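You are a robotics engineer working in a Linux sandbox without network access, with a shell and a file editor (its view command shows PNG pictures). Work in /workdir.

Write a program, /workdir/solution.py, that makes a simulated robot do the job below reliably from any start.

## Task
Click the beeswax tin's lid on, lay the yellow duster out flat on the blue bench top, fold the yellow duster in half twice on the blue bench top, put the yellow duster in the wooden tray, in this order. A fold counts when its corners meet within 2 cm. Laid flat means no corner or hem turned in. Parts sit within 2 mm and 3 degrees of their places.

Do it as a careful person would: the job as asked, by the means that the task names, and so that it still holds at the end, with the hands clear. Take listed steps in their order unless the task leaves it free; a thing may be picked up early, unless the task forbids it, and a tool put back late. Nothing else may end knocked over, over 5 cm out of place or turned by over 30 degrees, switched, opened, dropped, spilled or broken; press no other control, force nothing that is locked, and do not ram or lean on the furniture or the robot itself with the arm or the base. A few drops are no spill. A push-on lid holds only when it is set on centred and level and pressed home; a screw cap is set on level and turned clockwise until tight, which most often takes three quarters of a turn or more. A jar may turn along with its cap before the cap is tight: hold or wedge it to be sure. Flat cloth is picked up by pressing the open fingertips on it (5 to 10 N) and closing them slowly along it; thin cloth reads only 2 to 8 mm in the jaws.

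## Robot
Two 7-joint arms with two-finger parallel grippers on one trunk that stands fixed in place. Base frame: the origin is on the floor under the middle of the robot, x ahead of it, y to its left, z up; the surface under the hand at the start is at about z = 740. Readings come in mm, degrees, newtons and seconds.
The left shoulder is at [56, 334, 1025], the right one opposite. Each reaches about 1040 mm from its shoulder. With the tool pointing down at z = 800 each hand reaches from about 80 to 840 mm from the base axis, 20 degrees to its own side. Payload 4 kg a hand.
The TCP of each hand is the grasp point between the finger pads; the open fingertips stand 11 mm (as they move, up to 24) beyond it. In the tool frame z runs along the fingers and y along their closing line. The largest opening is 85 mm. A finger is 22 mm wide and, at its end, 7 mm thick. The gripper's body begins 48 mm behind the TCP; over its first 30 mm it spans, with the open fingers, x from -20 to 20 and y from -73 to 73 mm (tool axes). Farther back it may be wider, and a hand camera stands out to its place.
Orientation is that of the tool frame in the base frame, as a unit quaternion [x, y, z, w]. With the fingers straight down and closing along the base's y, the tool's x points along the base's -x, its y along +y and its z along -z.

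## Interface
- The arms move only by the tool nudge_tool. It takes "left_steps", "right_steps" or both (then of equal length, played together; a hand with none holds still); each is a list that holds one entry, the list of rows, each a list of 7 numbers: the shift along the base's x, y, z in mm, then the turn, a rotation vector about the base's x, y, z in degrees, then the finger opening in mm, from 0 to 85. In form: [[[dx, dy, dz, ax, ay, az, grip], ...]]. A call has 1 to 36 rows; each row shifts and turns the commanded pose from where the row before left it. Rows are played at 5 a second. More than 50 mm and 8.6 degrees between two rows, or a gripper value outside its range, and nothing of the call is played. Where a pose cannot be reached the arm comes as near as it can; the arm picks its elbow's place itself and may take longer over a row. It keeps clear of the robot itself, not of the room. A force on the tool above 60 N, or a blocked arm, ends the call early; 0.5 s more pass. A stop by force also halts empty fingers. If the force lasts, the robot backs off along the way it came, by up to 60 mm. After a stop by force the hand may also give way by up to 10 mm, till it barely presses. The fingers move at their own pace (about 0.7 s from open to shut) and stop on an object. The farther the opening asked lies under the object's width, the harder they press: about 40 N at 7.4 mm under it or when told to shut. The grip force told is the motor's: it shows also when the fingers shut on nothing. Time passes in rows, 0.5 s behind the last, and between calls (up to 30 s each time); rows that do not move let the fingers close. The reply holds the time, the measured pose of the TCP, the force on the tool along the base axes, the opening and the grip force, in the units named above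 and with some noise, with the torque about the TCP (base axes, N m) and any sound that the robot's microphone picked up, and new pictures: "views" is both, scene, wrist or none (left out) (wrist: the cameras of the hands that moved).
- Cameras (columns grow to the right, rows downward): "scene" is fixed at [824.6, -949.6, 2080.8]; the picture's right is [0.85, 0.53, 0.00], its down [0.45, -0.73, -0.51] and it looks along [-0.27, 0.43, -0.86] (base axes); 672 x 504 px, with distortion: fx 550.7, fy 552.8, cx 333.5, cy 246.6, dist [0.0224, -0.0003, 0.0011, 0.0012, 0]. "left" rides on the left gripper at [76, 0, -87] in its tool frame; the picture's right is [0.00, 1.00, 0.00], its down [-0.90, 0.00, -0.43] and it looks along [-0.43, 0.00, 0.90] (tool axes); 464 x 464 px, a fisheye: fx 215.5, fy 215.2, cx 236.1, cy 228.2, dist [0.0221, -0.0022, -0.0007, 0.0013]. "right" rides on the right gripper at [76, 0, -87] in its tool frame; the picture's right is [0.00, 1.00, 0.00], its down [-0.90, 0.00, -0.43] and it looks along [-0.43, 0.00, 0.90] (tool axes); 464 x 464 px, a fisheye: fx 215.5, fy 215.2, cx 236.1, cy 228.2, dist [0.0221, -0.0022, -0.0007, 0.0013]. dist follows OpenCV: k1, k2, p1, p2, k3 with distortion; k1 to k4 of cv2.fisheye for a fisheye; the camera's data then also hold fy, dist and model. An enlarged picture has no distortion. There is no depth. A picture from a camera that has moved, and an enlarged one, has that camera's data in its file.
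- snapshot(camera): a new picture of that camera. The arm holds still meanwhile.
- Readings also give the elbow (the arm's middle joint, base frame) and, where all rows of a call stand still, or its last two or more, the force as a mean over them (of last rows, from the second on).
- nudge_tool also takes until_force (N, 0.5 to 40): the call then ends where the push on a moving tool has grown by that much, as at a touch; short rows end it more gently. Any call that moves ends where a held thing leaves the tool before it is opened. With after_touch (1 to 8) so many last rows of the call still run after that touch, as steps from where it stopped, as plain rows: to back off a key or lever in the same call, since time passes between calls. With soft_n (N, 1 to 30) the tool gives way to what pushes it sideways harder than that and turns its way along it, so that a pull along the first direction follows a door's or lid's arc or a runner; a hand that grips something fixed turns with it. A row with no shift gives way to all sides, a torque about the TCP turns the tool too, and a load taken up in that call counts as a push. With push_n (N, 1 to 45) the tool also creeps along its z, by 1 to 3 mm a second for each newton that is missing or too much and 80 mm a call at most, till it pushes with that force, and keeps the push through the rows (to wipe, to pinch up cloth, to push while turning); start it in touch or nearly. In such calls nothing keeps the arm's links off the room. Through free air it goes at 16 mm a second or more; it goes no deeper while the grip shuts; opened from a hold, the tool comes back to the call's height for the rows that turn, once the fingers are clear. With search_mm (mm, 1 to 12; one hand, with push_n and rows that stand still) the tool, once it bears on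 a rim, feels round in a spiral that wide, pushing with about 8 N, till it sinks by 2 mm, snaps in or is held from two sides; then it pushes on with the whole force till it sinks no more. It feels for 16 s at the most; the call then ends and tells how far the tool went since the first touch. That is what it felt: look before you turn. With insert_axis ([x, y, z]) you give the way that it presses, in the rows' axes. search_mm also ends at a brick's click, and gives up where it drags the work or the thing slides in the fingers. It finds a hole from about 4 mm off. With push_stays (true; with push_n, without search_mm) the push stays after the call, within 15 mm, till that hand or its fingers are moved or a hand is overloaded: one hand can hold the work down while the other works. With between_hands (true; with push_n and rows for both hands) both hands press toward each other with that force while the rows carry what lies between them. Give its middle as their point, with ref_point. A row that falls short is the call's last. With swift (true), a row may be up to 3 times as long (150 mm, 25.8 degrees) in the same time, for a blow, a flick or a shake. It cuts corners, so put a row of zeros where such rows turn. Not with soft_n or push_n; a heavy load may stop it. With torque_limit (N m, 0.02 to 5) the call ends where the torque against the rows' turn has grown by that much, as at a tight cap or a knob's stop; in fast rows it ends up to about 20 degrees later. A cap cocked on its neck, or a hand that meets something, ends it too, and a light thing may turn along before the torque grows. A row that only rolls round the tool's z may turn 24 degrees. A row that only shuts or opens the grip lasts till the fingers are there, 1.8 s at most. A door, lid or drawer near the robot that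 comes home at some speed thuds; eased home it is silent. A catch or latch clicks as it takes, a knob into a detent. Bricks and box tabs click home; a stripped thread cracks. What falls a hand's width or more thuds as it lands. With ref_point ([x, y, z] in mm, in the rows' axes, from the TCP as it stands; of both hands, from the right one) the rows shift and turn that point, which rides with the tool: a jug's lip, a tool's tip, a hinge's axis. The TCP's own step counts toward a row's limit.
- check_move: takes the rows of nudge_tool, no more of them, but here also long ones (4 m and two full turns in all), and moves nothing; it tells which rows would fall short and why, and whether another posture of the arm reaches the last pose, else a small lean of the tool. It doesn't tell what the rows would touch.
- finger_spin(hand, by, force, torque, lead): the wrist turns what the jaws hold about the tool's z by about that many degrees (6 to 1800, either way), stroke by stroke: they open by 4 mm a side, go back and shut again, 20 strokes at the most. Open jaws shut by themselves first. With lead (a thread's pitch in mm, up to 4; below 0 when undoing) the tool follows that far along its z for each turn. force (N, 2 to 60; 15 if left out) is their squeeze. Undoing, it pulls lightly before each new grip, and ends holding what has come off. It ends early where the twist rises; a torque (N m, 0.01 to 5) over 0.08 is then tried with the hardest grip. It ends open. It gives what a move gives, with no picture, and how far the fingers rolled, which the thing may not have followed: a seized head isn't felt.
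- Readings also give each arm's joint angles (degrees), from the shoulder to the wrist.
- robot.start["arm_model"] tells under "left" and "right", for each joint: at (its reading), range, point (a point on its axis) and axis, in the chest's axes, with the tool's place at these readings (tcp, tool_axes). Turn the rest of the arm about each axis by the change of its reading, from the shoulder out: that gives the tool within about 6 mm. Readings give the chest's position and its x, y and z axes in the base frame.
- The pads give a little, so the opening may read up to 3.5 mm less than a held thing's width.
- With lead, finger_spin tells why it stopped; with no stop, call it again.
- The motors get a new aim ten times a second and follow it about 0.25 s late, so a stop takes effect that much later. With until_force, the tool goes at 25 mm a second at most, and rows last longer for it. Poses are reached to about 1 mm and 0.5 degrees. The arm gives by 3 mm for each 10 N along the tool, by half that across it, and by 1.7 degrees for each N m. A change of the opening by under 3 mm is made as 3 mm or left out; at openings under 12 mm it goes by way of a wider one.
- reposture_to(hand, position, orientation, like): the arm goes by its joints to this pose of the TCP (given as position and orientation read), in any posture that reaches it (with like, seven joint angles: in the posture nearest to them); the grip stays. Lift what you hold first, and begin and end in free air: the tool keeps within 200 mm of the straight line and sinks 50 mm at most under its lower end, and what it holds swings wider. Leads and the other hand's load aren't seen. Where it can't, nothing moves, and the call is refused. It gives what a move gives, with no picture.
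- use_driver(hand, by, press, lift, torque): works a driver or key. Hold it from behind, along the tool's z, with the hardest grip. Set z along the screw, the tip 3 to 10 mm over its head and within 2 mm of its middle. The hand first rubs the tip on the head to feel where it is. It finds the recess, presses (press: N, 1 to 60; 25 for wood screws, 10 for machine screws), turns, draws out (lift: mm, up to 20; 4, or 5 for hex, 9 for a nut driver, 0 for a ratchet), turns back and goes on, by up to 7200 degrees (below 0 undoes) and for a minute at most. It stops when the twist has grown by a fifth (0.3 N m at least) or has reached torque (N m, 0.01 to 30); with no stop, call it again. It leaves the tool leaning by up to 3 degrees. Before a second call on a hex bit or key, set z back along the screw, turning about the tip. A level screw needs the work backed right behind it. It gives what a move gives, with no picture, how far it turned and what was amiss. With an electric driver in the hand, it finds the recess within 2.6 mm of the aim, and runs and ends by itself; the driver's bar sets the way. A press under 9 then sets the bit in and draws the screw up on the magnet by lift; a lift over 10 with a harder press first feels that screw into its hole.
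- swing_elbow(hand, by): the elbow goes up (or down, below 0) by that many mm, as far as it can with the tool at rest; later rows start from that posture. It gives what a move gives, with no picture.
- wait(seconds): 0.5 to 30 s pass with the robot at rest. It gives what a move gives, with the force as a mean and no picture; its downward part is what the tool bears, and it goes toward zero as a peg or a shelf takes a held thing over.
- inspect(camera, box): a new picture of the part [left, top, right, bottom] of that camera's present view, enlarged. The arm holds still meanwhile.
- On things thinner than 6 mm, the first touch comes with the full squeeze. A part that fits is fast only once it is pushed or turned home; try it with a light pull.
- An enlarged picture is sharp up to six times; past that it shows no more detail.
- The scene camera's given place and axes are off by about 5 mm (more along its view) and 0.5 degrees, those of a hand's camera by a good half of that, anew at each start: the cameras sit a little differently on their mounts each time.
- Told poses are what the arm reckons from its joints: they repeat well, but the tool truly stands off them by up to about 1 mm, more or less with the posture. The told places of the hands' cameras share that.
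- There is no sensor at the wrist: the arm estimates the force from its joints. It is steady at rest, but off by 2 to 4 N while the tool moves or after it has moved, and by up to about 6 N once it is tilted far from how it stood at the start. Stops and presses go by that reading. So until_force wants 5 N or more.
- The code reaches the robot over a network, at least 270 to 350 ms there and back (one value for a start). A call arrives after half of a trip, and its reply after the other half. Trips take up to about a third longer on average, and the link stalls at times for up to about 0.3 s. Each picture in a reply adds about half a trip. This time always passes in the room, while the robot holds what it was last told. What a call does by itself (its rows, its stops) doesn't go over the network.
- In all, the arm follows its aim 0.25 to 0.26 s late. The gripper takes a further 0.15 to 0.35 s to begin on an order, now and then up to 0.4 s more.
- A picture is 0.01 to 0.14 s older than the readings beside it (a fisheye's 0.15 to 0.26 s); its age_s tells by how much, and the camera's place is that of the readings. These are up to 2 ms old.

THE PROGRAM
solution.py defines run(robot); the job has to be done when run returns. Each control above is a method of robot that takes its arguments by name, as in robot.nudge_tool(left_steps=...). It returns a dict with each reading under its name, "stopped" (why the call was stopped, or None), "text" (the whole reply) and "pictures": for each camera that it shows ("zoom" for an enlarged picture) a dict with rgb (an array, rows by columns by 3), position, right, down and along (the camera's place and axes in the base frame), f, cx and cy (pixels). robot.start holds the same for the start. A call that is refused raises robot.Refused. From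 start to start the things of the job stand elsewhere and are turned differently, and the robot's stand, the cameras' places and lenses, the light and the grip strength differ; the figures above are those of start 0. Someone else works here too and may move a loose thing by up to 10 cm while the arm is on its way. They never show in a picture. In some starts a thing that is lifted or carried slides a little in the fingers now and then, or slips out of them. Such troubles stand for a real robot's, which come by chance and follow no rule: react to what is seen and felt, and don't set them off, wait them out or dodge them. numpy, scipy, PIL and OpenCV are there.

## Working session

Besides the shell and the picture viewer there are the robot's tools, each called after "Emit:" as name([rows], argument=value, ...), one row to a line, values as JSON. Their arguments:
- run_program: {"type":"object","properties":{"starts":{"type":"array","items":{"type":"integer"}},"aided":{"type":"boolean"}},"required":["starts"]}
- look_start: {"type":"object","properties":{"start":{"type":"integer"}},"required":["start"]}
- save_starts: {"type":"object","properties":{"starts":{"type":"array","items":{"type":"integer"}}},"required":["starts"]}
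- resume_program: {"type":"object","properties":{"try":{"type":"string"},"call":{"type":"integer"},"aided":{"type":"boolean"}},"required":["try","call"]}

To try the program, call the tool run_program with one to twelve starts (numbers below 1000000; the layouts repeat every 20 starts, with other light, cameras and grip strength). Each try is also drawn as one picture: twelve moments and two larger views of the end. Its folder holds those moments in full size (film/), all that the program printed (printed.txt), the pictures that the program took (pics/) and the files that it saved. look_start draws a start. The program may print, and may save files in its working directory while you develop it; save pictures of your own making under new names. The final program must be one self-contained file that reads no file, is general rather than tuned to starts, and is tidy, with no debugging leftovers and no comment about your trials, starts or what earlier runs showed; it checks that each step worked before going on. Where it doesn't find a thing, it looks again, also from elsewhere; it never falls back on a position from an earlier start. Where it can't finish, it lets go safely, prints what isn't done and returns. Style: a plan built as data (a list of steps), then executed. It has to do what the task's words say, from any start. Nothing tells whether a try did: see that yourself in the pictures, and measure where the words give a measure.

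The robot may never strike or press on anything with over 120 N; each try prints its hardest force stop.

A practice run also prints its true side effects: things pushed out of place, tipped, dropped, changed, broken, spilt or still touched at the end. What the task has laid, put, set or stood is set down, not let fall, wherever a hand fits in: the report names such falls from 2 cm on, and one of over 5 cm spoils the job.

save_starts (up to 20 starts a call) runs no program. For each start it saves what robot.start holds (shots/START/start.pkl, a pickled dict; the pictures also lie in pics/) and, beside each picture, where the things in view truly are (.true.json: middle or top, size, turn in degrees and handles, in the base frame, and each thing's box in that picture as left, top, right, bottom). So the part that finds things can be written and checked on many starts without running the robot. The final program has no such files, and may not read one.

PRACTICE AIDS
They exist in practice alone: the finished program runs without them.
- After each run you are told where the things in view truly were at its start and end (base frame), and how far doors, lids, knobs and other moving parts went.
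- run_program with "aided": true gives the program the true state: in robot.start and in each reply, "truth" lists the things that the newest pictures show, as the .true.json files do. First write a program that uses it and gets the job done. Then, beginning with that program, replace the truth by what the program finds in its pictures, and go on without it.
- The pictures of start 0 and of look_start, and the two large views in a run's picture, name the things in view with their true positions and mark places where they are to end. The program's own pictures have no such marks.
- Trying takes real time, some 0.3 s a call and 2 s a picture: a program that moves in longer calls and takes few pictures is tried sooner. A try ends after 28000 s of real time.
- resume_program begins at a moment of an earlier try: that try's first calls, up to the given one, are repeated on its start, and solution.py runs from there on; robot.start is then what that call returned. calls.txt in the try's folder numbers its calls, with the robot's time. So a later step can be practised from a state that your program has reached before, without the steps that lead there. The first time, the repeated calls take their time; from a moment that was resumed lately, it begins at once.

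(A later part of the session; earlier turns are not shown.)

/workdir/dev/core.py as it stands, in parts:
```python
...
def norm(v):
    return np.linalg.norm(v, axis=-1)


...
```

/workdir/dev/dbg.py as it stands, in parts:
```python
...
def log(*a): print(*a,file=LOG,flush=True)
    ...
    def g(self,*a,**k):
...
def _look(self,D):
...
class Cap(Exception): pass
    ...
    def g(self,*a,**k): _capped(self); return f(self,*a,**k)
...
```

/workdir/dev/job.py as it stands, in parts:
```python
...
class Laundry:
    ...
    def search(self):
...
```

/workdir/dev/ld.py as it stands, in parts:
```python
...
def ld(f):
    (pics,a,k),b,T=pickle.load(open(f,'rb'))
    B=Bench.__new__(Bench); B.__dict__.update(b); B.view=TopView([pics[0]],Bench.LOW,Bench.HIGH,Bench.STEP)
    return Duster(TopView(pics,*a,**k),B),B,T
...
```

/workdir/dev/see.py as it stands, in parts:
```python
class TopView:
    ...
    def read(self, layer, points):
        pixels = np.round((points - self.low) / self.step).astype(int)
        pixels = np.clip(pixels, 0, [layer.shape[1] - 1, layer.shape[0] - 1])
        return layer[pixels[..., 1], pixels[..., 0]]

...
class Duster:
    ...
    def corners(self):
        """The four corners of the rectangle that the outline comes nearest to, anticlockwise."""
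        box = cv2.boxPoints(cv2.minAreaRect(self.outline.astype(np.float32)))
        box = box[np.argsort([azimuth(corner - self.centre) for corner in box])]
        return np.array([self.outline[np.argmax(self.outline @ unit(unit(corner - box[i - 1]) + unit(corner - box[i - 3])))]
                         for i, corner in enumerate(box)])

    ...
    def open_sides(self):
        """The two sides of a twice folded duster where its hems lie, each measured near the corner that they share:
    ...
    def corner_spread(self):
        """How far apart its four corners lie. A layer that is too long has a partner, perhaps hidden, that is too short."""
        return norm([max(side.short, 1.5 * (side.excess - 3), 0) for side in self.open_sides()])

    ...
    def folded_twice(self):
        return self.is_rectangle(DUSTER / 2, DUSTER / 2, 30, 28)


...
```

Emit:
run_program(starts=[88,89,90,91,92,93,94,95,96,97,98,99], aided=false)

```text
start 88: the program ran to its end; ended at 1780 s after 976 calls; force stops 0; side effects: none; picture: runs/055_start88/film.png
truly, at the start (base frame, mm): beeswax tin middle [421.0, 158.0, 754.0], turned -163.0 degrees; beeswax lid middle [379.0, 302.0, 745.0], turned 162.0 degrees; yellow duster middle [337.0, -4.0, 761.0], its own corners [[374.0, 42.0, 741.0], [456.0, -35.0, 750.0], [317.0, 27.0, 785.0], [254.0, 99.0, 741.0]], 22% lying open; blue bench top top [528.0, -10.0, 740.0], turned -90.0 degrees; duster tray top [380.0, -414.0, 745.0], turned -94.0 degrees; pink t-shirt middle [698.0, 425.0, 776.0], its own corners (two of the hem, then the upper outer ends) [[628.0, 423.0, 746.0], [689.0, 424.0, 746.0], [728.0, 329.0, 745.0], [641.0, 506.0, 749.0]], the middle of its top edge [783.0, 427.0, 747.0], 19%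 lying open; wash basket middle [693.0, 420.0, 777.0], turned -90.0 degrees
truly, at the end (base frame, mm): beeswax tin middle [422.0, 157.0, 754.0], turned -163.0 degrees; beeswax lid middle [422.0, 157.0, 764.0], turned 96.0 degrees; yellow duster middle [332.0, -61.0, 733.0], its own corners [[220.0, -234.0, 677.0], [214.0, 73.0, 694.0], [482.0, 114.0, 748.0], [491.0, -219.0, 743.0]], 82% lying open; blue bench top top [528.0, -10.0, 740.0], turned -90.0 degrees; duster tray top [380.0, -414.0, 745.0], turned -94.0 degrees; wooden tray middle [380.0, -414.0, 755.0], turned -94.0 degrees; folded pink t-shirt middle [655.0, -435.0, 771.0], turned -89.0 degrees; folded pink t-shirt middle [665.0, -431.0, 750.0], turned -91.0 degrees; pink t-shirt middle [698.0, 425.0, 776.0], its own corners (two of the hem, then the upper outer ends) [[628.0, 423.0, 746.0], [689.0, 424.0, 746.0], [728.0, 329.0, 745.0], [641.0, 506.0, 749.0]], the middle of its top edge [783.0, 427.0, 747.0], 19% lying open; wash basket middle [693.0, 420.0, 777.0], turned -90.0 degrees
lay the duster out flat: the pinch did not take the cloth well
lay the duster out flat: the pinch did not take the cloth well
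Not done: lay the duster out flat; fold the duster in half; fold the duster in half again; put the duster in the tray; square the duster's corners

start 89: the program ran to its end; ended at 1592 s after 845 calls; force stops 0; side effects: none; picture: runs/055_start89/film.png
truly, at the start (base frame, mm): beeswax tin middle [446.0, 88.0, 754.0], turned -104.0 degrees; beeswax lid middle [411.0, 249.0, 745.0], turned -35.0 degrees; yellow duster middle [440.0, -221.0, 761.0], its own corners [[475.0, -160.0, 741.0], [558.0, -252.0, 744.0], [412.0, -189.0, 799.0], [359.0, -136.0, 741.0]], 21% lying open; blue bench top top [628.0, -160.0, 740.0], turned -90.0 degrees; duster tray top [477.0, -574.0, 745.0], turned -84.0 degrees; pink t-shirt middle [798.0, 276.0, 776.0], its own corners (two of the hem, then the upper outer ends) [[728.0, 273.0, 746.0], [789.0, 274.0, 746.0], [828.0, 179.0, 745.0], [741.0, 356.0, 749.0]], the middle of its top edge [883.0, 277.0, 747.0], 19% lying open; wash basket middle [793.0, 270.0, 777.0], turned -90.0 degrees
truly, at the end (base frame, mm): beeswax tin middle [447.0, 88.0, 754.0], turned -104.0 degrees; beeswax lid middle [447.0, 88.0, 764.0], turned -54.0 degrees; yellow duster middle [479.0, -539.0, 751.0], its own corners [[550.0, -458.0, 755.0], [553.0, -449.0, 746.0], [547.0, -458.0, 749.0], [549.0, -459.0, 749.0]], 25% lying open; blue bench top top [628.0, -160.0, 740.0], turned -90.0 degrees; duster tray top [477.0, -574.0, 745.0], turned -84.0 degrees; wooden tray middle [477.0, -574.0, 755.0], turned -84.0 degrees
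Done.

start 90: the program ran to its end; ended at 1783 s after 943 calls; force stops 0; side effects: none; picture: runs/055_start90/film.png
truly, at the start (base frame, mm): beeswax tin middle [369.0, 455.0, 754.0], turned 32.0 degrees; beeswax lid middle [380.0, 320.0, 745.0], turned 149.0 degrees; yellow duster middle [387.0, -122.0, 763.0], its own corners [[420.0, -77.0, 741.0], [500.0, -141.0, 741.0], [359.0, -85.0, 790.0], [350.0, -51.0, 741.0]], 21% lying open; blue bench top top [578.0, -60.0, 740.0], turned -90.0 degrees; duster tray top [414.0, -450.0, 745.0], turned -90.0 degrees; pink t-shirt middle [748.0, 376.0, 776.0], its own corners (two of the hem, then the upper outer ends) [[678.0, 373.0, 746.0], [739.0, 374.0, 746.0], [778.0, 279.0, 745.0], [691.0, 456.0, 749.0]], the middle of its top edge [833.0, 377.0, 747.0], 19% lying open; wash basket middle [743.0, 370.0, 777.0], turned -90.0 degrees
truly, at the end (base frame, mm): beeswax tin middle [370.0, 455.0, 754.0], turned 32.0 degrees; beeswax lid middle [370.0, 455.0, 764.0], turned 123.0 degrees; yellow duster middle [602.0, -18.0, 743.0], its own corners [[694.0, -195.0, 744.0], [727.0, 114.0, 773.0], [466.0, 165.0, 741.0], [428.0, -162.0, 741.0]], 86% lying open; blue bench top top [578.0, -60.0, 740.0], turned -90.0 degrees; duster tray top [414.0, -450.0, 745.0], turned -90.0 degrees; wooden tray middle [414.0, -450.0, 755.0], turned -90.0 degrees; folded pink t-shirt middle [705.0, -484.0, 771.0], turned -89.0 degrees; folded pink t-shirt middle [715.0, -480.0, 750.0], turned -91.0 degrees
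Not done: lay the duster out flat; fold the duster in half; fold the duster in half again; put the duster in the tray; square the duster's corners

start 91: the program ran to its end; ended at 436 s after 233 calls; force stops 0; side effects: none; picture: runs/055_start91/film.png
truly, at the start (base frame, mm): beeswax tin middle [466.0, 39.0, 754.0], turned -71.0 degrees; beeswax lid middle [320.0, 204.0, 745.0], turned -135.0 degrees; yellow duster middle [312.0, -114.0, 760.0], its own corners [[363.0, -78.0, 741.0], [432.0, -148.0, 741.0], [239.0, -83.0, 774.0], [212.0, -52.0, 710.0]], 22% lying open; blue bench top top [528.0, -110.0, 740.0], turned -90.0 degrees; duster tray top [384.0, -520.0, 745.0], turned -85.0 degrees; pink t-shirt middle [698.0, 326.0, 776.0], its own corners (two of the hem, then the upper outer ends) [[628.0, 323.0, 746.0], [689.0, 324.0, 746.0], [728.0, 229.0, 745.0], [641.0, 406.0, 749.0]], the middle of its top edge [783.0, 327.0, 747.0], 19% lying open; wash basket middle [693.0, 320.0, 777.0], turned -90.0 degrees
truly, at the end (base frame, mm): beeswax tin middle [468.0, 38.0, 754.0], turned -72.0 degrees; beeswax lid middle [468.0, 38.0, 764.0], turned 156.0 degrees; yellow duster middle [394.0, -526.0, 753.0], its own corners [[467.0, -444.0, 748.0], [468.0, -442.0, 749.0], [473.0, -446.0, 754.0], [462.0, -445.0, 746.0]], 24% lying open; blue bench top top [528.0, -110.0, 740.0], turned -90.0 degrees; duster tray top [384.0, -520.0, 745.0], turned -85.0 degrees; wooden tray middle [384.0, -520.0, 755.0], turned -85.0 degrees; folded pink t-shirt middle [655.0, -534.0, 771.0], turned -89.0 degrees; folded pink t-shirt middle [665.0, -530.0, 750.0], turned -91.0 degrees; pink t-shirt middle [698.0, 326.0, 776.0], its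 own corners (two of the hem, then the upper outer ends) [[628.0, 323.0, 746.0], [689.0, 324.0, 746.0], [728.0, 229.0, 745.0], [641.0, 406.0, 749.0]], the middle of its top edge [783.0, 327.0, 747.0], 19% lying open; wash basket middle [693.0, 320.0, 777.0], turned -90.0 degrees
click the tin's lid on: the tin or its lid is not where it was seen
Done.

start 92: the program ran to its end; ended at 1786 s after 946 calls; force stops 0; side effects: none; picture: runs/055_start92/film.png
truly, at the start (base frame, mm): beeswax tin middle [461.0, 304.0, 754.0], turned -93.0 degrees; beeswax lid middle [405.0, 452.0, 745.0], turned -135.0 degrees; yellow duster middle [412.0, -126.0, 759.0], its own corners [[443.0, -82.0, 741.0], [530.0, -141.0, 751.0], [385.0, -83.0, 780.0], [327.0, -26.0, 742.0]], 23% lying open; blue bench top top [628.0, -60.0, 740.0], turned -90.0 degrees; duster tray top [485.0, -452.0, 745.0], turned -89.0 degrees; pink t-shirt middle [798.0, 375.0, 776.0], its own corners (two of the hem, then the upper outer ends) [[728.0, 373.0, 746.0], [789.0, 374.0, 746.0], [828.0, 279.0, 745.0], [741.0, 456.0, 749.0]], the middle of its top edge [883.0, 377.0, 747.0], 19% lying open; wash basket middle [793.0, 370.0, 777.0], turned -90.0 degrees
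truly, at the end (base frame, mm): beeswax tin middle [462.0, 302.0, 754.0], turned -92.0 degrees; beeswax lid middle [462.0, 302.0, 764.0], turned -156.0 degrees; yellow duster middle [486.0, -467.0, 755.0], its own corners [[560.0, -393.0, 748.0], [528.0, -382.0, 749.0], [596.0, -417.0, 746.0], [565.0, -389.0, 746.0]], 25% lying open; blue bench top top [628.0, -60.0, 740.0], turned -90.0 degrees; duster tray top [485.0, -452.0, 745.0], turned -89.0 degrees; wooden tray middle [485.0, -452.0, 755.0], turned -89.0 degrees
lay the duster out flat: the pinch did not take the cloth well
lay the duster out flat: the pinch did not take the cloth well
lay the duster out flat: the pinch did not take the cloth well
Not done: lay the duster out flat; fold the duster in half; fold the duster in half again; put the duster in the tray; square the duster's corners

start 93: the program ran to its end; ended at 1789 s after 1080 calls; force stops 0; side effects: none; picture: runs/055_start93/film.png
truly, at the start (base frame, mm): beeswax tin middle [530.0, 389.0, 754.0], turned 95.0 degrees; beeswax lid middle [590.0, 219.0, 745.0], turned 104.0 degrees; yellow duster middle [545.0, -94.0, 764.0], its own corners [[579.0, -31.0, 741.0], [656.0, -115.0, 741.0], [534.0, -68.0, 801.0], [489.0, -5.0, 743.0]], 20% lying open; blue bench top top [728.0, -10.0, 740.0], turned -90.0 degrees; duster tray top [575.0, -466.0, 745.0], turned -87.0 degrees; pink t-shirt middle [898.0, 426.0, 776.0], its own corners (two of the hem, then the upper outer ends) [[828.0, 423.0, 746.0], [889.0, 424.0, 746.0], [928.0, 329.0, 745.0], [841.0, 506.0, 749.0]], the middle of its top edge [983.0, 427.0, 747.0], 19% lying open
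truly, at the end (base frame, mm): beeswax tin middle [533.0, 389.0, 754.0], turned 95.0 degrees; beeswax lid middle [533.0, 389.0, 764.0], turned 130.0 degrees; yellow duster middle [534.0, -37.0, 734.0], its own corners [[418.0, 127.0, 675.0], [655.0, 130.0, 741.0], [662.0, -206.0, 741.0], [435.0, -197.0, 679.0]], 77% lying open; blue bench top top [728.0, -10.0, 740.0], turned -90.0 degrees; duster tray top [575.0, -466.0, 745.0], turned -87.0 degrees; wooden tray middle [575.0, -466.0, 755.0], turned -87.0 degrees
Not done: lay the duster out flat; fold the duster in half; fold the duster in half again; put the duster in the tray; square the duster's corners

start 94: the program ran to its end; ended at 1795 s after 974 calls; force stops 0; side effects: none; picture: runs/055_start94/film.png
truly, at the start (base frame, mm): beeswax tin middle [466.0, 183.0, 754.0], turned -140.0 degrees; beeswax lid middle [433.0, 377.0, 745.0], turned -174.0 degrees; yellow duster middle [469.0, -131.0, 762.0], its own corners [[509.0, -91.0, 741.0], [581.0, -162.0, 741.0], [440.0, -96.0, 791.0], [440.0, -51.0, 745.0]], 22% lying open; blue bench top top [678.0, -60.0, 740.0], turned -90.0 degrees; duster tray top [518.0, -420.0, 745.0], turned -90.0 degrees; wooden tray middle [518.0, -420.0, 755.0], turned -90.0 degrees
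truly, at the end (base frame, mm): beeswax tin middle [468.0, 182.0, 754.0], turned -139.0 degrees; beeswax lid middle [468.0, 182.0, 764.0], turned 157.0 degrees; yellow duster middle [512.0, -25.0, 745.0], its own corners [[433.0, 56.0, 747.0], [443.0, 54.0, 741.0], [431.0, 51.0, 741.0], [432.0, 54.0, 744.0]], 26% lying open; blue bench top top [678.0, -60.0, 740.0], turned -90.0 degrees; duster tray top [518.0, -420.0, 745.0], turned -90.0 degrees; wooden tray middle [518.0, -420.0, 755.0], turned -90.0 degrees
lay the duster out flat: the pinch did not take the cloth well
lay the duster out flat: the pinch did not take the cloth well
Not done: put the duster in the tray; square the duster's corners

start 95: the program ran to its end; ended at 1074 s after 588 calls; force stops 0; side effects: none; picture: runs/055_start95/film.png
truly, at the start (base frame, mm): beeswax tin middle [577.0, 94.0, 754.0], turned 21.0 degrees; beeswax lid middle [464.0, 385.0, 745.0], turned 66.0 degrees; yellow duster middle [517.0, -182.0, 761.0], its own corners [[574.0, -162.0, 741.0], [627.0, -222.0, 741.0], [506.0, -140.0, 784.0], [422.0, -112.0, 741.0]], 23% lying open; blue bench top top [678.0, -110.0, 740.0], turned -90.0 degrees; duster tray top [531.0, -483.0, 745.0], turned -92.0 degrees
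truly, at the end (base frame, mm): beeswax tin middle [579.0, 92.0, 754.0], turned 21.0 degrees; beeswax lid middle [579.0, 92.0, 764.0], turned 33.0 degrees; yellow duster middle [533.0, -450.0, 751.0], its own corners [[614.0, -369.0, 747.0], [611.0, -375.0, 749.0], [610.0, -375.0, 752.0], [617.0, -379.0, 747.0]], 26% lying open; blue bench top top [678.0, -110.0, 740.0], turned -90.0 degrees; duster tray top [531.0, -482.0, 745.0], turned -92.0 degrees; wooden tray middle [531.0, -482.0, 755.0], turned -92.0 degrees
lay the duster out flat: the pinch did not take the cloth well
lay the duster out flat: an arm fell short of its goal
Done.

start 96: the program ran to its end; ended at 1588 s after 883 calls; force stops 0; side effects: none; picture: runs/055_start96/film.png
truly, at the start (base frame, mm): beeswax tin middle [340.0, 213.0, 754.0], turned 160.0 degrees; beeswax lid middle [312.0, 500.0, 745.0], turned -87.0 degrees; yellow duster middle [403.0, -27.0, 762.0], its own corners [[433.0, 21.0, 741.0], [518.0, -45.0, 750.0], [385.0, -5.0, 790.0], [314.0, 52.0, 741.0]], 21% lying open; blue bench top top [578.0, -10.0, 740.0], turned -90.0 degrees; duster tray top [445.0, -406.0, 745.0], turned -87.0 degrees; pink t-shirt middle [748.0, 425.0, 776.0], its own corners (two of the hem, then the upper outer ends) [[678.0, 423.0, 746.0], [739.0, 424.0, 746.0], [778.0, 329.0, 745.0], [691.0, 506.0, 749.0]], the middle of its top edge [833.0, 427.0, 747.0], 19% lying open; wash basket middle [743.0, 420.0, 777.0], turned -90.0 degrees
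truly, at the end (base frame, mm): beeswax tin middle [340.0, 212.0, 754.0], turned 159.0 degrees; beeswax lid middle [340.0, 212.0, 764.0], turned 174.0 degrees; yellow duster middle [449.0, -372.0, 751.0], its own corners [[514.0, -287.0, 749.0], [520.0, -287.0, 748.0], [523.0, -287.0, 746.0], [516.0, -291.0, 753.0]], 25% lying open; blue bench top top [578.0, -10.0, 740.0], turned -90.0 degrees; duster tray top [445.0, -406.0, 745.0], turned -87.0 degrees; wooden tray middle [445.0, -406.0, 755.0], turned -87.0 degrees; folded pink t-shirt middle [705.0, -435.0, 771.0], turned -89.0 degrees; folded pink t-shirt middle [715.0, -431.0, 750.0], turned -91.0 degrees; pink t-shirt middle [748.0, 425.0, 776.0], its own corners (two of the hem, then the upper outer ends) [[678.0, 423.0, 746.0], [739.0, 424.0, 746.0], [778.0, 329.0, 745.0], [691.0, 506.0, 749.0]], the middle of its top edge [833.0, 427.0, 747.0], 19% lying open
Done.

start 97: the program ran to its end; ended at 1798 s after 938 calls; force stops 1, the hardest at 60 N; side effects: none; picture: runs/055_start97/film.png
truly, at the start (base frame, mm): beeswax tin middle [535.0, 255.0, 754.0], turned -10.0 degrees; beeswax lid middle [397.0, 354.0, 745.0], turned -8.0 degrees; yellow duster middle [372.0, 15.0, 763.0], its own corners [[417.0, 42.0, 741.0], [484.0, -14.0, 747.0], [356.0, 56.0, 796.0], [294.0, 86.0, 741.0]], 21% lying open; blue bench top top [578.0, -10.0, 740.0], turned -90.0 degrees; duster tray top [438.0, -425.0, 745.0], turned -96.0 degrees; pink t-shirt middle [748.0, 426.0, 776.0], its own corners (two of the hem, then the upper outer ends) [[678.0, 423.0, 746.0], [739.0, 424.0, 746.0], [778.0, 329.0, 745.0], [691.0, 506.0, 749.0]], the middle of its top edge [833.0, 427.0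, 747.0], 19% lying open; wash basket middle [743.0, 420.0, 777.0], turned -90.0 degrees
truly, at the end (base frame, mm): beeswax tin middle [535.0, 257.0, 754.0], turned -10.0 degrees; beeswax lid middle [535.0, 257.0, 764.0], turned -65.0 degrees; yellow duster middle [406.0, 6.0, 744.0], its own corners [[337.0, 87.0, 741.0], [330.0, 81.0, 741.0], [310.0, 77.0, 745.0], [324.0, 81.0, 746.0]], 27% lying open; blue bench top top [578.0, -10.0, 740.0], turned -90.0 degrees; duster tray top [438.0, -425.0, 745.0], turned -96.0 degrees; wooden tray middle [438.0, -425.0, 755.0], turned -96.0 degrees; folded pink t-shirt middle [705.0, -434.0, 771.0], turned -89.0 degrees; folded pink t-shirt middle [715.0, -430.0, 750.0], turned -91.0 degrees; pink t-shirt middle [748.0, 426.0, 776.0], its own corners (two of the hem, then the upper outer ends) [[678.0, 423.0, 746.0], [739.0, 424.0, 746.0], [778.0, 329.0, 745.0], [691.0, 506.0, 749.0]], the middle of its top edge [833.0, 427.0, 747.0], 19% lying open
lay the duster out flat: the pinch did not take the cloth well
lay the duster out flat: the pinch did not take the cloth well
Not done: put the duster in the tray; square the duster's corners

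start 98: the program ran to its end; ended at 937 s after 499 calls; force stops 0; side effects: none; picture: runs/055_start98/film.png
truly, at the start (base frame, mm): beeswax tin middle [479.0, 58.0, 754.0], turned -7.0 degrees; beeswax lid middle [373.0, 224.0, 745.0], turned 149.0 degrees; yellow duster middle [364.0, -115.0, 763.0], its own corners [[398.0, -60.0, 741.0], [469.0, -160.0, 741.0], [348.0, -73.0, 792.0], [336.0, -38.0, 741.0]], 21% lying open; blue bench top top [578.0, -60.0, 740.0], turned -90.0 degrees; duster tray top [415.0, -485.0, 745.0], turned -89.0 degrees; pink t-shirt middle [748.0, 375.0, 776.0], its own corners (two of the hem, then the upper outer ends) [[678.0, 373.0, 746.0], [739.0, 374.0, 746.0], [778.0, 279.0, 745.0], [691.0, 456.0, 749.0]], the middle of its top edge [833.0, 377.0, 747.0], 19% lying open; wash basket middle [743.0, 370.0, 777.0], turned -90.0 degrees
truly, at the end (base frame, mm): beeswax tin middle [482.0, 55.0, 754.0], turned -5.0 degrees; beeswax lid middle [482.0, 55.0, 764.0], turned 84.0 degrees; yellow duster middle [416.0, -487.0, 752.0], its own corners [[497.0, -408.0, 747.0], [489.0, -407.0, 749.0], [490.0, -406.0, 751.0], [497.0, -412.0, 746.0]], 25% lying open; blue bench top top [578.0, -60.0, 740.0], turned -90.0 degrees; duster tray top [415.0, -485.0, 745.0], turned -89.0 degrees; wooden tray middle [415.0, -485.0, 755.0], turned -89.0 degrees; folded pink t-shirt middle [705.0, -485.0, 771.0], turned -89.0 degrees; folded pink t-shirt middle [715.0, -481.0, 750.0], turned -91.0 degrees
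Done.

start 99: the program ran to its end; ended at 1767 s after 894 calls; force stops 0; side effects: none; picture: runs/055_start99/film.png
truly, at the start (base frame, mm): beeswax tin middle [532.0, 132.0, 754.0], turned -60.0 degrees; beeswax lid middle [500.0, 338.0, 745.0], turned 3.0 degrees; yellow duster middle [554.0, -115.0, 760.0], its own corners [[596.0, -47.0, 741.0], [672.0, -145.0, 741.0], [540.0, -84.0, 791.0], [520.0, -50.0, 741.0]], 21% lying open; blue bench top top [728.0, -60.0, 740.0], turned -90.0 degrees; duster tray top [587.0, -475.0, 745.0], turned -97.0 degrees
truly, at the end (base frame, mm): beeswax tin middle [533.0, 131.0, 754.0], turned -59.0 degrees; beeswax lid middle [533.0, 131.0, 764.0], turned -20.0 degrees; yellow duster middle [659.0, 37.0, 750.0], its own corners [[676.0, 55.0, 746.0], [558.0, -164.0, 750.0], [712.0, 22.0, 741.0], [709.0, 207.0, 741.0]], 55% lying open; blue bench top top [728.0, -60.0, 740.0], turned -90.0 degrees; duster tray top [587.0, -475.0, 745.0], turned -97.0 degrees; wooden tray middle [587.0, -475.0, 755.0], turned -97.0 degrees
Not done: lay the duster out flat; fold the duster in half; fold the duster in half again; put the duster in the tray; square the duster's corners
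```

```bash
cd /workdir/dev; cat > su.py <<'E'
import re,sys,glob
for r in sorted(glob.glob('/workdir/runs/'+sys.argv[1])):
    t=0;out=[];L=open(r+'/log.txt').read().split('\n')
    for l in L:
        m=re.search(r' t=([\d.]+)',l)
        if m: t=float(m.group(1))
        m=re.search(r'SEEN x(\d+)_look #\d+ area ([\d.]+) hemmed ([\d.]+) flaps (\[.*?\]) flat (\d) once (\d) twice (\d)',l)
        if m: out.append(f"|{int(m[1])}@{t:.0f} a{m[2][-4:]}"+('F' if m[5]=='1' else '')+('O' if m[6]=='1' else '')+('T' if m[7]=='1' else ''))
        m=re.search(r'shortfall ([\d.]+)',l)
        if m and out[-1].endswith('F'): out.append(f"{float(m[1]):.0f}")
        m=re.search(r'SPREAD (.*)',l)
        if m and 'T' in out[-1]: out.append(m[1].replace(' ','').replace('[','').replace(']','='))
        m=re.search(r'CARRY (\w+)',l)
        if m and m[1]!='spread': out.append(' '+dict(fold_once='f1',fold_again='f2',put_away='PUT',slide_in='sl',square='SQ')[m[1]])
        if 'LAY forward' in l: out.append(' fw')
        if 'SETBACK' in l: out.append(' !')
    print(r[-2:],''.join(out)); print()
E
python3 su.py '055_start*'
```

```text
88 |1@76 a0.22|2@106 a0.35|3@141 a0.64|4@174 a0.54|5@233 a0.72|6@278 a0.92 fw|7@320 a0.85 sl|8@337 a1.04 fw|9@377 a0.88 sl|10@395 a1.05F24 fw|11@434 a0.88 sl|12@452 a1.05F15 f1|13@488 a0.52O f2|14@536 a0.27T(0,17),(15,12)=26|15@566 a0.31|16@598 a0.50|17@638 a0.93 fw|18@672 a0.86 sl|19@690 a1.05F13 f1|20@725 a0.54O f2|21@764 a0.28T(0,13),(7,13)=21|22@794 a0.24|23@828 a0.36|24@864 a0.40|25@900 a0.39 !|26@925 a0.39|27@960 a0.38|28@994 a0.31|29@1031 a0.43 !|30@1054 a0.42|31@1093 a0.40|32@1131 a0.35|33@1185 a0.36|34@1230 a0.31|35@1264 a0.50|36@1298 a0.55|37@1342 a0.99 fw|38@1377 a0.83 sl|39@1395 a1.03 fw|40@1433 a0.84 sl|41@1452 a1.04 fw|42@1489 a0.85 sl|43@1506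 a1.04 fw|44@1546 a0.78 sl|45@1564 a1.05 fw|46@1607 a0.80 sl|47@1626 a1.05 fw|48@1664 a0.82 sl|49@1682 a1.05 fw|50@1721 a0.87 sl|51@1738 a1.05 fw|52@1773 a0.83

89 |1@78 a0.23|2@110 a0.35|3@153 a0.80 fw|4@187 a0.83 sl|5@207 a1.04F11 f1|6@240 a0.53O f2|7@276 a0.28T(1,21),(20,18)=35|8@315 a0.44|9@371 a0.40|10@409 a0.48|11@455 a1.02 fw|12@488 a0.84 sl|13@507 a1.03 fw|14@545 a0.78 sl|15@564 a1.04F16 f1|16@613 a0.52O f2|17@648 a0.26T(12,5),(7,4)=14|18@681 a0.47|19@715 a0.42|20@760 a0.36|21@804 a0.65|22@851 a0.92 fw|23@898 a0.84 sl|24@917 a1.04F24 fw|25@958 a0.83 sl|26@978 a1.05F16 f1|27@1010 a0.53O f2|28@1053 a0.27T(2,15),(16,7)=24|29@1088 a0.69|30@1126 a0.87 fw|31@1162 a0.83 sl|32@1181 a1.04F11 f1|33@1217 a0.52O f2|34@1252 a0.28|35@1285 a0.54|36@1325 a0.73|37@1370 a0.86 fw|38@1406 a0.87 sl|39@1425 a1.04F11 f1|40@1462 a0.52O f2|41@1499 a0.26T(1,5),(0,4)=4 PUT|42@1530 a0.27T(4,3),(24,10)=24|43@1546 a0.27T(4,3),(24,10)=24 SQ|44@1561 a0.27T(5,7),(22,10)=23 SQ|45@1575 a0.26T(3,7),(15,5)=17 SQ|46@1589 a0.26T(3,8),(7,1)=11

90 |1@77 a0.23|2@109 a0.41|3@142 a0.50|4@185 a0.60|5@230 a0.95 fw|6@266 a0.85 sl|7@289 a1.01 fw|8@328 a0.80 sl|9@347 a1.07F18 f1|10@385 a0.54O f2|11@425 a0.29T(0,19),(21,26)=42|12@458 a0.36|13@499 a0.42|14@534 a0.46|15@585 a0.46|16@626 a0.54|17@661 a0.51|18@701 a0.44|19@747 a0.88 fw|20@781 a0.85 sl|21@799 a1.07F15 f1|22@836 a0.54O f2|23@875 a0.27T(3,10),(15,6)=19|24@910 a0.47|25@949 a0.45|26@988 a0.49|27@1040 a0.45|28@1082 a0.79 fw|29@1120 a0.82 sl|30@1139 a1.06F32 fw|31@1183 a0.80 sl|32@1203 a1.07F28 fw|33@1248 a0.85 sl|34@1267 a1.07F22 fw|35@1309 a0.80 sl|36@1329 a1.07F17 f1|37@1378 a0.54|38@1416 a0.43|39@1449 a0.32|40@1483 a0.49|41@1520 a0.44|42@1561 a0.37|43@1604 a0.74|44@1648 a0.91 fw|45@1685 a0.85 sl|46@1704 a1.06F27 f1|47@1739 a0.55|48@1776 a0.91

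91  !|1@104 a0.22|2@142 a0.33|3@182 a0.35|4@234 a0.55|5@272 a0.91 fw|6@310 a0.83 sl|7@329 a1.03F14 f1|8@368 a0.52O f2|9@402 a0.26T(1,2),(0,5)=3 PUT|10@433 a0.25T(3,14),(2,2)=17

92 |1@75 a0.24|2@108 a0.40|3@151 a0.35|4@183 a0.46|5@223 a0.38|6@265 a0.58|7@306 a0.88 fw|8@339 a0.83 sl|9@359 a1.04F12 f1|10@397 a0.53O f2|11@445 a0.25T(7,11),(7,-10)=14|12@476 a0.42|13@518 a0.49|14@557 a0.79 fw|15@597 a0.83 sl|16@616 a1.04F18 f1|17@651 a0.53O f2|18@696 a0.28T(2,16),(18,23)=36|19@727 a0.46|20@764 a0.83 fw|21@805 a0.86 sl|22@823 a1.04F19 fw|23@857 a0.83 sl|24@876 a1.04F11 f1|25@913 a0.52O f2|26@966 a0.28 !|27@986 a0.27 !|28@1006 a0.27|29@1051 a0.22|30@1080 a0.41|31@1114 a0.44 !|32@1140 a0.42|33@1182 a0.73 fw|34@1215 a0.82 sl|35@1234 a1.04 fw|36@1274 a0.78 sl|37@1293 a1.04F17 f1|38@1328 a0.53O f2|39@1375 a0.25T(0,15),(8,-11)=20|40@1408 a0.47|41@1461 a0.52|42@1513 a0.79|43@1557 a0.78 fw|44@1595 a0.74 sl|45@1615 a0.95 fw|46@1660 a0.85 sl|47@1681 a1.05F13 f1|48@1712 a0.52O f2|49@1747 a0.30T(0,35),(7,0)=49 PUT|50@1783 a0.28

93 |1@79 a0.22|2@113 a0.36|3@152 a0.84 fw|4@192 a0.77 sl|5@210 a1.00 fw|6@247 a0.83 sl|7@268 a1.04 fw|8@306 a0.86 sl|9@325 a1.04 fw|10@364 a0.76 sl|11@383 a1.05F28 fw|12@427 a0.84 sl|13@447 a1.05F29 fw|14@492 a0.80 sl|15@512 a1.05F34 fw|16@550 a0.79 sl|17@569 a0.99 fw|18@609 a0.78 sl|19@628 a0.99 fw|20@667 a0.78 sl|21@688 a0.99 fw|22@723 a0.79 sl|23@743 a0.99 fw|24@777 a0.78 sl|25@797 a0.99 fw|26@835 a0.79 sl|27@856 a0.99 fw|28@893 a0.78 sl|29@911 a0.99 fw|30@947 a0.79 sl|31@966 a0.99 fw|32@1000 a0.78 sl|33@1019 a0.99 fw|34@1053 a0.79 sl|35@1072 a0.98 fw|36@1111 a0.78 sl|37@1130 a0.99 fw|38@1164 a0.78 sl|39@1184 a0.99 fw|40@1222 a0.78 sl|41@1242 a0.98 fw|42@1276 a0.78 sl|43@1296 a0.99 fw|44@1331 a0.79 sl|45@1351 a0.99 fw|46@1388 a0.80 sl|47@1409 a0.99 fw|48@1445 a0.79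 sl|49@1465 a0.99 fw|50@1503 a0.79 sl|51@1522 a0.99 fw|52@1560 a0.79 sl|53@1580 a0.99 fw|54@1618 a0.79 sl|55@1637 a0.99 fw|56@1674 a0.78 sl|57@1693 a0.99 fw|58@1728 a0.78 sl|59@1748 a0.99 fw|60@1782 a0.78

94 |1@78 a0.23|2@116 a0.37|3@155 a0.85 fw|4@190 a0.76 sl|5@209 a1.05F16 f1|6@241 a0.53O f2|7@288 a0.29T(19,7),(43,26)=47|8@322 a0.28|9@361 a0.25T(28,5),(27,14)=40 !|10@378 a0.25T(15,-15),(29,16)=33|11@407 a0.44 !|12@427 a0.43|13@458 a0.37|14@498 a0.55|15@538 a0.76 fw|16@578 a0.78 sl|17@598 a1.05 fw|18@638 a0.76 sl|19@656 a0.96 fw|20@693 a0.77 sl|21@712 a1.05 fw|22@758 a0.84 sl|23@777 a1.04 fw|24@826 a0.81 sl|25@844 a1.00 fw|26@892 a0.83 sl|27@912 a1.06F10 f1|28@951 a0.53O f2|29@989 a0.28T(0,12),(15,18)=26|30@1022 a0.44|31@1064 a0.52|32@1106 a0.87 fw|33@1142 a0.83 sl|34@1162 a1.05F14 f1|35@1201 a0.53O f2|36@1246 a0.28T(0,15),(12,16)=27|37@1281 a0.40|38@1322 a0.28|39@1355 a0.33|40@1388 a0.40|41@1428 a0.58|42@1475 a0.92 fw|43@1513 a0.84 sl|44@1531 a1.06F14 f1|45@1569 a0.54|46@1607 a0.53|47@1648 a0.83 fw|48@1688 a0.84 sl|49@1707 a1.05F15 f1|50@1743 a0.53O f2|51@1789 a0.27T(0,8),(1,6)=9

95 |1@77 a0.25T(67,9),(69,-9)=97|2@110 a0.32|3@143 a0.48 !|4@166 a0.48|5@200 a0.38|6@239 a0.46 !|7@261 a0.45|8@303 a0.49|9@343 a0.84 fw|10@374 a0.82 sl|11@393 a1.04 fw|12@430 a0.82 sl|13@448 a1.05F13 f1|14@488 a0.53O f2|15@520 a0.28T(1,12),(7,10)=17|16@554 a0.37|17@590 a0.39|18@628 a0.48|19@664 a0.45|20@697 a0.35|21@736 a0.82 fw|22@772 a0.81 sl|23@789 a1.03 fw|24@828 a0.83 sl|25@848 a1.05F27 fw|26@887 a0.83 sl|27@916 a1.05F14 f1|28@960 a0.53O f2|29@1008 a0.27T(2,5),(0,5)=4 PUT|30@1040 a0.26T(4,8),(12,10)=15|31@1055 a0.26T(5,9),(12,11)=15 SQ|32@1071 a0.27T(5,8),(8,9)=12

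96 |1@79 a0.23|2@112 a0.53|3@166 a0.53|4@201 a0.44|5@243 a0.92 fw|6@281 a0.89 sl|7@300 a1.08F18 f1|8@332 a0.55O f2|9@367 a0.28T(2,10),(11,19)=27|10@400 a0.54|11@440 a1.05 fw|12@478 a0.87 sl|13@498 a1.09F31 fw|14@534 a0.88 sl|15@554 a1.08F32 fw|16@590 a0.88 sl|17@610 a1.08F36 fw|18@657 a0.82 sl|19@676 a1.09F28 fw|20@712 a0.84 sl|21@731 a1.09F28 fw|22@767 a0.85 sl|23@786 a1.09F15 f1|24@823 a0.55O f2|25@880 a0.29T(1,13),(13,18)=27|26@911 a0.57|27@952 a0.96 fw|28@986 a0.87 sl|29@1005 a1.08F27 fw|30@1038 a0.85 sl|31@1058 a1.09F27 fw|32@1097 a0.90 sl|33@1116 a1.09F18 f1|34@1152 a0.54O f2|35@1189 a0.28T(8,14),(2,12)=21|36@1223 a0.54|37@1261 a0.87 fw|38@1298 a0.87 sl|39@1318 a1.08F17 f1|40@1354 a0.54|41@1392 a0.72 fw|42@1429 a0.89 sl|43@1447 a1.09F16 f1|44@1483 a0.55O f2|45@1524 a0.28T(1,8),(1,10)=13 PUT|46@1555 a0.26T(4,9),(15,7)=17|47@1569 a0.26T(4,8),(15,6)=17 SQ|48@1584 a0.26T(3,7),(7,2)=10

97 |1@79 a0.23|2@110 a0.32|3@148 a0.54 !|4@173 a0.50|5@214 a0.81|6@258 a0.93 fw|7@296 a0.86 sl|8@315 a1.05F20 fw|9@355 a0.85 sl|10@376 a1.06F14 f1|11@415 a0.53O f2|12@460 a0.27T(3,8),(4,7)=10 PUT|13@491 a0.27T(3,6),(39,20)=39|14@538 a0.36|15@579 a0.46|16@623 a0.91 fw|17@660 a0.85 sl|18@681 a1.05F13 f1|19@714 a0.53O f2|20@755 a0.30 !|21@775 a0.30T(41,11),(40,30)=58|22@810 a0.48O|23@865 a0.39|24@907 a0.59|25@948 a0.73 fw|26@985 a0.84 sl|27@1004 a1.05F16 f1|28@1041 a0.52O f2|29@1081 a0.28T(1,6),(13,15)=19|30@1115 a0.54|31@1165 a0.68|32@1208 a0.93 fw|33@1245 a0.85 sl|34@1266 a1.06F13 f1|35@1302 a0.53O f2|36@1342 a0.28T(4,7),(12,11)=14|37@1377 a0.45|38@1418 a0.51|39@1460 a0.82 fw|40@1498 a0.66 sl|41@1519 a0.91 fw|42@1554 a0.81 sl|43@1574 a1.06F13 f1|44@1606 a0.56|45@1645 a0.94 fw|46@1683 a0.85 sl|47@1704 a1.05F18 f1|48@1739 a0.53O f2|49@1792 a0.28T(3,8),(12,17)=22

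98 |1@79 a0.22|2@113 a0.40|3@154 a0.83 fw|4@193 a0.84 sl|5@221 a1.05F18 fw|6@260 a0.82 sl|7@278 a1.05F11 f1|8@313 a0.53O f2|9@351 a0.28T(2,24),(13,7)=34|10@385 a0.54|11@424 a0.64|12@465 a0.77|13@510 a0.93 fw|14@543 a0.82 sl|15@562 a1.06F14 f1|16@600 a0.55|17@638 a0.53|18@680 a0.45|19@721 a0.48|20@768 a0.75 fw|21@805 a0.84 sl|22@823 a1.04F11 f1|23@856 a0.53O f2|24@905 a0.26T(3,9),(2,5)=9 PUT|25@934 a0.26T(5,13),(1,4)=15

99 |1@78 a0.22|2@111 a0.53|3@149 a0.60|4@191 a0.86 fw|5@227 a0.82 sl|6@247 a1.03F20 fw|7@284 a0.62 sl|8@305 a1.03F13 f1|9@345 a0.52O f2|10@388 a0.26T(13,3),(37,6)=39|11@426 a0.27|12@462 a0.23|13@497 a0.28|14@534 a0.31|15@568 a0.40|16@602 a0.59|17@645 a0.82 fw|18@680 a0.81 sl|19@700 a1.02F14 f1|20@743 a0.52O f2|21@787 a0.27T(13,15),(1,10)=22|22@821 a0.32|23@857 a0.40|24@901 a0.43|25@944 a0.44|26@990 a0.64|27@1031 a1.01 fw|28@1071 a0.72 sl|29@1101 a1.02F19 f1|30@1141 a0.52O f2|31@1183 a0.25T(7,7),(0,3)=7 PUT|32@1216 a0.15|33@1256 a0.20|34@1287 a0.44|35@1325 a0.41|36@1366 a0.49|37@1404 a0.46|38@1446 a0.59|39@1485 a0.86 fw|40@1523 a0.82 sl|41@1542 a1.03 fw|42@1578 a0.77 sl|43@1598 a1.03F28 f1|44@1641 a0.52O f2|45@1688 a0.27|46@1726 a0.28|47@1760 a0.57
```

```bash
cd /workdir/dev; ./mk.sh core.py see.py plan.py job.py; cat ld.py; cat > t60.py <<'E'
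from ld import *
import re,glob,sys
from multiprocessing import Pool
def jobs(pat):
    for r in sorted(glob.glob('/workdir/runs/'+pat)):
        L=open(r+'/log.txt').read().split('\n'); cur=None;kind=None;prev=None;n=0;info=''
        for l in L:
            m=re.search(r'SEEN (x\d+_look)',l)
            if m:
                prev,cur=cur,m[1]
                if kind=='fold_again': n+=1; yield r,prev,cur,n,info
                kind=None
            m=re.search(r'CARRY (\w+) (turn \S+)',l)
            if m: kind=m[1]; info=m[2]
            if 'SETBACK' in l: kind=None
            if kind=='fold_again' and l.startswith('[pinch]'): g=re.findall(r' g([\d.]+)/([\d.]+)',l); info=info.split(' g')[0]+' g'+' '.join(a for a,b in g)
def one(j):
    r,prev,cur,n,info=j
    P,_,_=ld(f'{r}/{prev}.pkl'); D,_,T=ld(f'{r}/{cur}.pkl')
    s=sorted(D.open_sides(),key=lambda s:-abs(s.inward[0])); c=P.corners()
    o=f"{r[-11:-8]}:{r[-2:]}:{cur[1:4]} n{n} {info:24s} pre {np.sort(norm(c-np.roll(c,1,0))).astype(int)} T{D.folded_twice():d} X({s[0].short:3.0f},{s[0].excess:3.0f}) Y{'+' if s[1].inward[1]<0 else '-'}({s[1].short:3.0f},{s[1].excess:3.0f}) ={D.corner_spread():.0f}"
    t=T.get('yellow duster')
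    if t:
        k=np.array(t['own_corners']); k=k[np.argsort(k[:,2])]; o+=f" true {max(norm(a-b) for a in k for b in k):.0f} x{(k[:,0]-k[:,0].min()).astype(int)}"
    return o
with Pool(8) as p:
    for pat in ('054_start*','055_start*'):
        print('\n'.join(p.map(one,list(jobs(pat)))))
E
time python3 t60.py; nproc
```

```text
import sys,glob,pickle,time; sys.path.insert(0,'/workdir')
from solution import *
np.set_printoptions(precision=0, suppress=True, linewidth=200)
def ld(f):
    (pics,a,k),b,T=pickle.load(open(f,'rb'))
    B=Bench.__new__(Bench); B.__dict__.update(b); B.view=TopView([pics[0]],Bench.LOW,Bench.HIGH,Bench.STEP)
    return Duster(TopView(pics,*a,**k),B),B,T
def files(*specs):
    f=[]
    for r in specs:
        r,*rg=r.split(':'); g=sorted(glob.glob(f'/workdir/runs/{r}/x*look.pkl'))
        f+=[g[int(i)-1] for i in rg[0].split(',')] if len(rg)==1 else g[int(rg[0])-1:int(rg[1])] if rg else g
    return f
def up(im): return np.ascontiguousarray(im.transpose(1,0,2)[::-1,::-1])
def grid(ims,cols,size,labels,out='/workdir/dev/s.png'):
    rows=(len(ims)+cols-1)//cols; o=np.zeros((rows*size[1],cols*size[0],3),np.uint8)
    for i,(im,l) in enumerate(zip(ims,labels)):
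        k=min(size[0]/im.shape[1],size[1]/im.shape[0],1); im=cv2.resize(im,None,fx=k,fy=k,interpolation=cv2.INTER_AREA); cv2.putText(im,l,(2,14),0,0.5,(255,255,255),2)
        y,x=i//cols*size[1],i%cols*size[0]; o[y:y+im.shape[0],x:x+im.shape[1]]=im[:size[1],:size[0]]
    cv2.imwrite(out,o[...,::-1])
def lab(f): return f.split('/')[-2].split('start')[-1]+':'+f.split('/')[-1][1:4]
054:76:014 n1 turn -90 g3.7 3.7        pre [167 169 339 342] T1 X(  1,  5) Y+(  1,  7) =7 true 14 x[13  7  2  0]
054:76:022 n2 turn -91 g3.7 3.3        pre [162 168 337 340] T1 X(  0, 10) Y+(  7, 13) =18 true 29 x[ 0  8 27  2]
054:77:011 n1 turn -90 g4.2 4.2        pre [167 170 342 342] T1 X(  7,  8) Y+(  2,  8) =11 true 14 x[9 5 0 9]
054:78:008 n1 turn -89 g3.6 4.3        pre [163 164 330 330] T1 X(  7,  4) Y+( 22, 24) =32 true 43 x[18 13  0  8]
054:78:016 n2 turn -90 g4.0 4.0        pre [159 164 330 332] T1 X(  1,  2) Y+(  1,  6) =5 true 16 x[12  7  1  0]
054:81:007 n1 turn -90 g4.1 4.3        pre [165 169 334 337] T1 X(  1,  6) Y+(  0,  6) =6 true 10 x[10  1  0  1]
054:81:018 n2 turn -91 g13.3 4.3       pre [166 167 338 339] T1 X(  7, 13) Y+(  1, 12) =20 true 24 x[11  0 18 10]
054:82:007 n1 turn -91 g4.4 3.6        pre [163 164 333 335] T1 X(  3,  7) Y+(  5,  8) =9 true 22 x[21 15  0  1]
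054:82:019 n2 turn -91 g3.6 4.1        pre [162 164 333 334] T1 X(  7, 10) Y+(  2, 14) =20 true 24 x[ 0 15 23 13]
054:83:008 n1 turn -90 g7.3 7.3        pre [167 168 338 341] T1 X(  7,  0) Y+(  1,  7) =9 true 13 x[ 4 13  0  9]
054:83:023 n2 turn -90 g3.3 3.6        pre [162 169 342 345] T1 X(  4, 14) Y+(  1,  8) =18 true 76 x[ 0 19 10 35]
054:85:010 n1 turn 90 g6.0 3.6         pre [163 164 334 337] T1 X(  8,  8) Y-(  2,  7) =10 true 17 x[17  0  4 14]
054:85:022 n2 turn -88 g3.6 3.6        pre [166 166 334 338] T1 X(  6, 12) Y+(  7, 11) =18 true 26 x[23  0 20  9]
054:86:009 n1 turn -89 g7.5 3.2        pre [167 167 339 342] T1 X(  0, -2) Y+(  6, 10) =10 true 19 x[16  6  0  5]
054:86:022 n2 turn -91 g4.5 3.5        pre [162 167 341 344] T1 X( 11, 10) Y+(  0, 19) =26 true 21 x[ 0  5 16  5]
054:87:014 n1 turn -89 g3.6 3.6        pre [163 165 334 338] T1 X(  7,  8) Y+(  7,  8) =11 true 26 x[17 15  0  8]
054:87:023 n2 turn -93 g3.6 3.1        pre [161 166 331 334] T1 X( 13, 19) Y+(  7, 11) =26 true 33 x[29  0 28 14]
055:88:014 n1 turn -90 g3.7 8.5        pre [165 167 334 334] T1 X( 15, 12) Y+(  0, 17) =26
055:88:021 n2 turn -88 g3.7 3.7        pre [163 166 330 336] T1 X(  7, 13) Y+(  0, 13) =21
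055:89:007 n1 turn -90 g3.6 4.0        pre [165 168 334 334] T1 X( 20, 18) Y+(  1, 21) =35
055:89:017 n2 turn -90 g4.4 3.6        pre [160 163 331 332] T1 X(  7,  4) Y+( 13,  6) =14
055:89:028 n3 turn -89 g3.6 3.6        pre [162 162 334 340] T1 X( 16,  7) Y+(  2, 15) =24
055:89:034 n4 turn -91 g3.6 4.4        pre [165 167 330 338] T0 X( 16, 18) Y+( 25, 28) =44
055:89:041 n5 turn -90 g4.0 4.0        pre [164 166 334 334] T1 X(  1,  5) Y+(  2,  5) =4
055:90:011 n1 turn -90 g3.6 3.6        pre [165 166 338 338] T1 X( 22, 26) Y+(  0, 19) =42
055:90:023 n2 turn -89 g4.4 3.6        pre [166 168 335 340] T1 X( 16,  7) Y+(  3, 10) =19
055:91:009 n1 turn -90 g3.9 4.7        pre [164 165 331 334] T1 X(  1,  5) Y+(  1,  2) =3
055:92:011 n1 turn -90 g7.2 4.0        pre [163 166 334 338] T1 X(  7,-10) Y+(  7, 11) =14
055:92:018 n2 turn -91 g3.2 3.2        pre [166 167 334 338] T1 X( 18, 23) Y+(  2, 16) =36
055:92:026 n3 turn -93 g6.5 4.0        pre [163 171 331 337] T0 X( 13, -5) Y+(  1, 34) =49
055:92:039 n4 turn -91 g6.5 3.5        pre [159 163 337 340] T1 X(  8,-12) Y+(  0, 15) =20
055:92:049 n5 turn -90 g3.5 4.0        pre [162 166 330 338] T1 X(  7,  0) Y+(  0, 35) =49
055:94:007 n1 turn -90 g3.1 7.6        pre [166 168 334 335] T1 X( 43, 26) Y+( 20,  7) =47
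055:94:029 n2 turn -89 g3.6 3.6        pre [166 168 338 338] T1 X( 15, 18) Y+(  0, 12) =26
055:94:036 n3 turn -90 g3.6 3.6        pre [164 165 334 338] T1 X( 12, 16) Y+(  0, 15) =27
055:94:051 n4 turn -90 g4.0 3.1        pre [163 165 336 341] T1 X(  1,  6) Y+(  0,  8) =9
055:95:015 n1 turn -89 g3.5 3.2        pre [164 164 337 337] T1 X(  7, 10) Y+(  1, 12) =17
055:95:029 n2 turn -90 g5.9 3.5        pre [166 166 335 335] T1 X(  0,  5) Y+(  2,  5) =4
055:96:009 n1 turn -89 g3.6 3.6        pre [166 170 341 341] T1 X( 11, 19) Y+(  2, 10) =27
055:96:025 n2 turn -91 g4.0 6.5        pre [158 170 341 347] T1 X( 13, 18) Y+(  1, 13) =27
055:96:035 n3 turn -90 g4.0 4.0        pre [167 168 338 342] T1 X(  2, 12) Y+(  8, 14) =21
055:96:045 n4 turn -90 g4.4 3.6        pre [168 170 342 342] T1 X(  1, 10) Y+(  1,  8) =13
055:97:012 n1 turn -90 g4.1 4.4        pre [163 165 337 339] T1 X(  4,  7) Y+(  4,  8) =10
055:97:020 n2 turn -90 g4.4 3.6        pre [166 168 334 335] T0 X( 40, 32) Y+( 44, 16) =61
055:97:029 n3 turn -91 g3.6 3.2        pre [158 162 330 344] T1 X( 13, 15) Y+(  1,  6) =19
055:97:036 n4 turn -90 g4.1 4.4        pre [165 165 333 338] T1 X( 12, 12) Y+(  4,  7) =14
055:97:049 n5 turn -90 g3.6 4.1        pre [158 163 332 351] T1 X( 12, 17) Y+(  3,  8) =22
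055:98:009 n1 turn -90 g4.1 3.1        pre [163 165 336 338] T1 X( 14,  7) Y+(  2, 24) =34
055:98:024 n2 turn -90 g3.6 5.5        pre [163 166 334 338] T1 X(  2,  5) Y+(  3,  9) =9
055:99:010 n1 turn 90 g3.2 4.0         pre [165 166 330 331] T1 X( 13,  4) Y-( 37,  6) =39
055:99:021 n2 turn 90 g4.0 4.0         pre [164 165 326 334] T1 X( 14, 16) Y-(  1, 10) =22
055:99:031 n3 turn -90 g4.5 6.1        pre [163 165 330 337] T1 X(  0,  3) Y+(  7,  7) =7
055:99:045 n4 turn -90 g3.5 4.0        pre [160 166 334 334] T0 X( 22, 14) Y+( 29, 23) =36
2
real	0m6.546s
user	0m10.853s
sys	0m1.343s
```

```bash
cd /workdir/dev; cat > mg.py <<'E'
import sys,cv2,numpy as np,glob
ims=[]
for a in sys.argv[2:]:
    s,ix=a.split(':')
    for i in ix.split(','):
        f=glob.glob(f'/workdir/runs/{sys.argv[1]}_start{s}/x{int(i):03d}_look.png')[0]; im=cv2.imread(f)
        ys,xs=np.nonzero(im.any(axis=2)); im=im[:ys.max()+1,:xs.max()+1]; k=330/max(im.shape[:2]); im=cv2.resize(im,None,fx=k,fy=k,interpolation=cv2.INTER_AREA)
        o=np.zeros((332,332,3),np.uint8); o[:im.shape[0],:im.shape[1]]=im; cv2.putText(o,f'{s}:{i}',(3,16),0,0.55,(255,255,255),2); ims.append(o)
while len(ims)%6: ims.append(ims[0]*0)
cv2.imwrite('s.png',np.vstack([np.hstack(ims[i:i+6]) for i in range(0,len(ims),6)]))
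E
python3 mg.py 055 93:7,9,11,15,17,19,21,23,33,35,57,59 88:39,41,43,45,47,49 96:13,15,17,19,21,23
```

```text
(no output)
```

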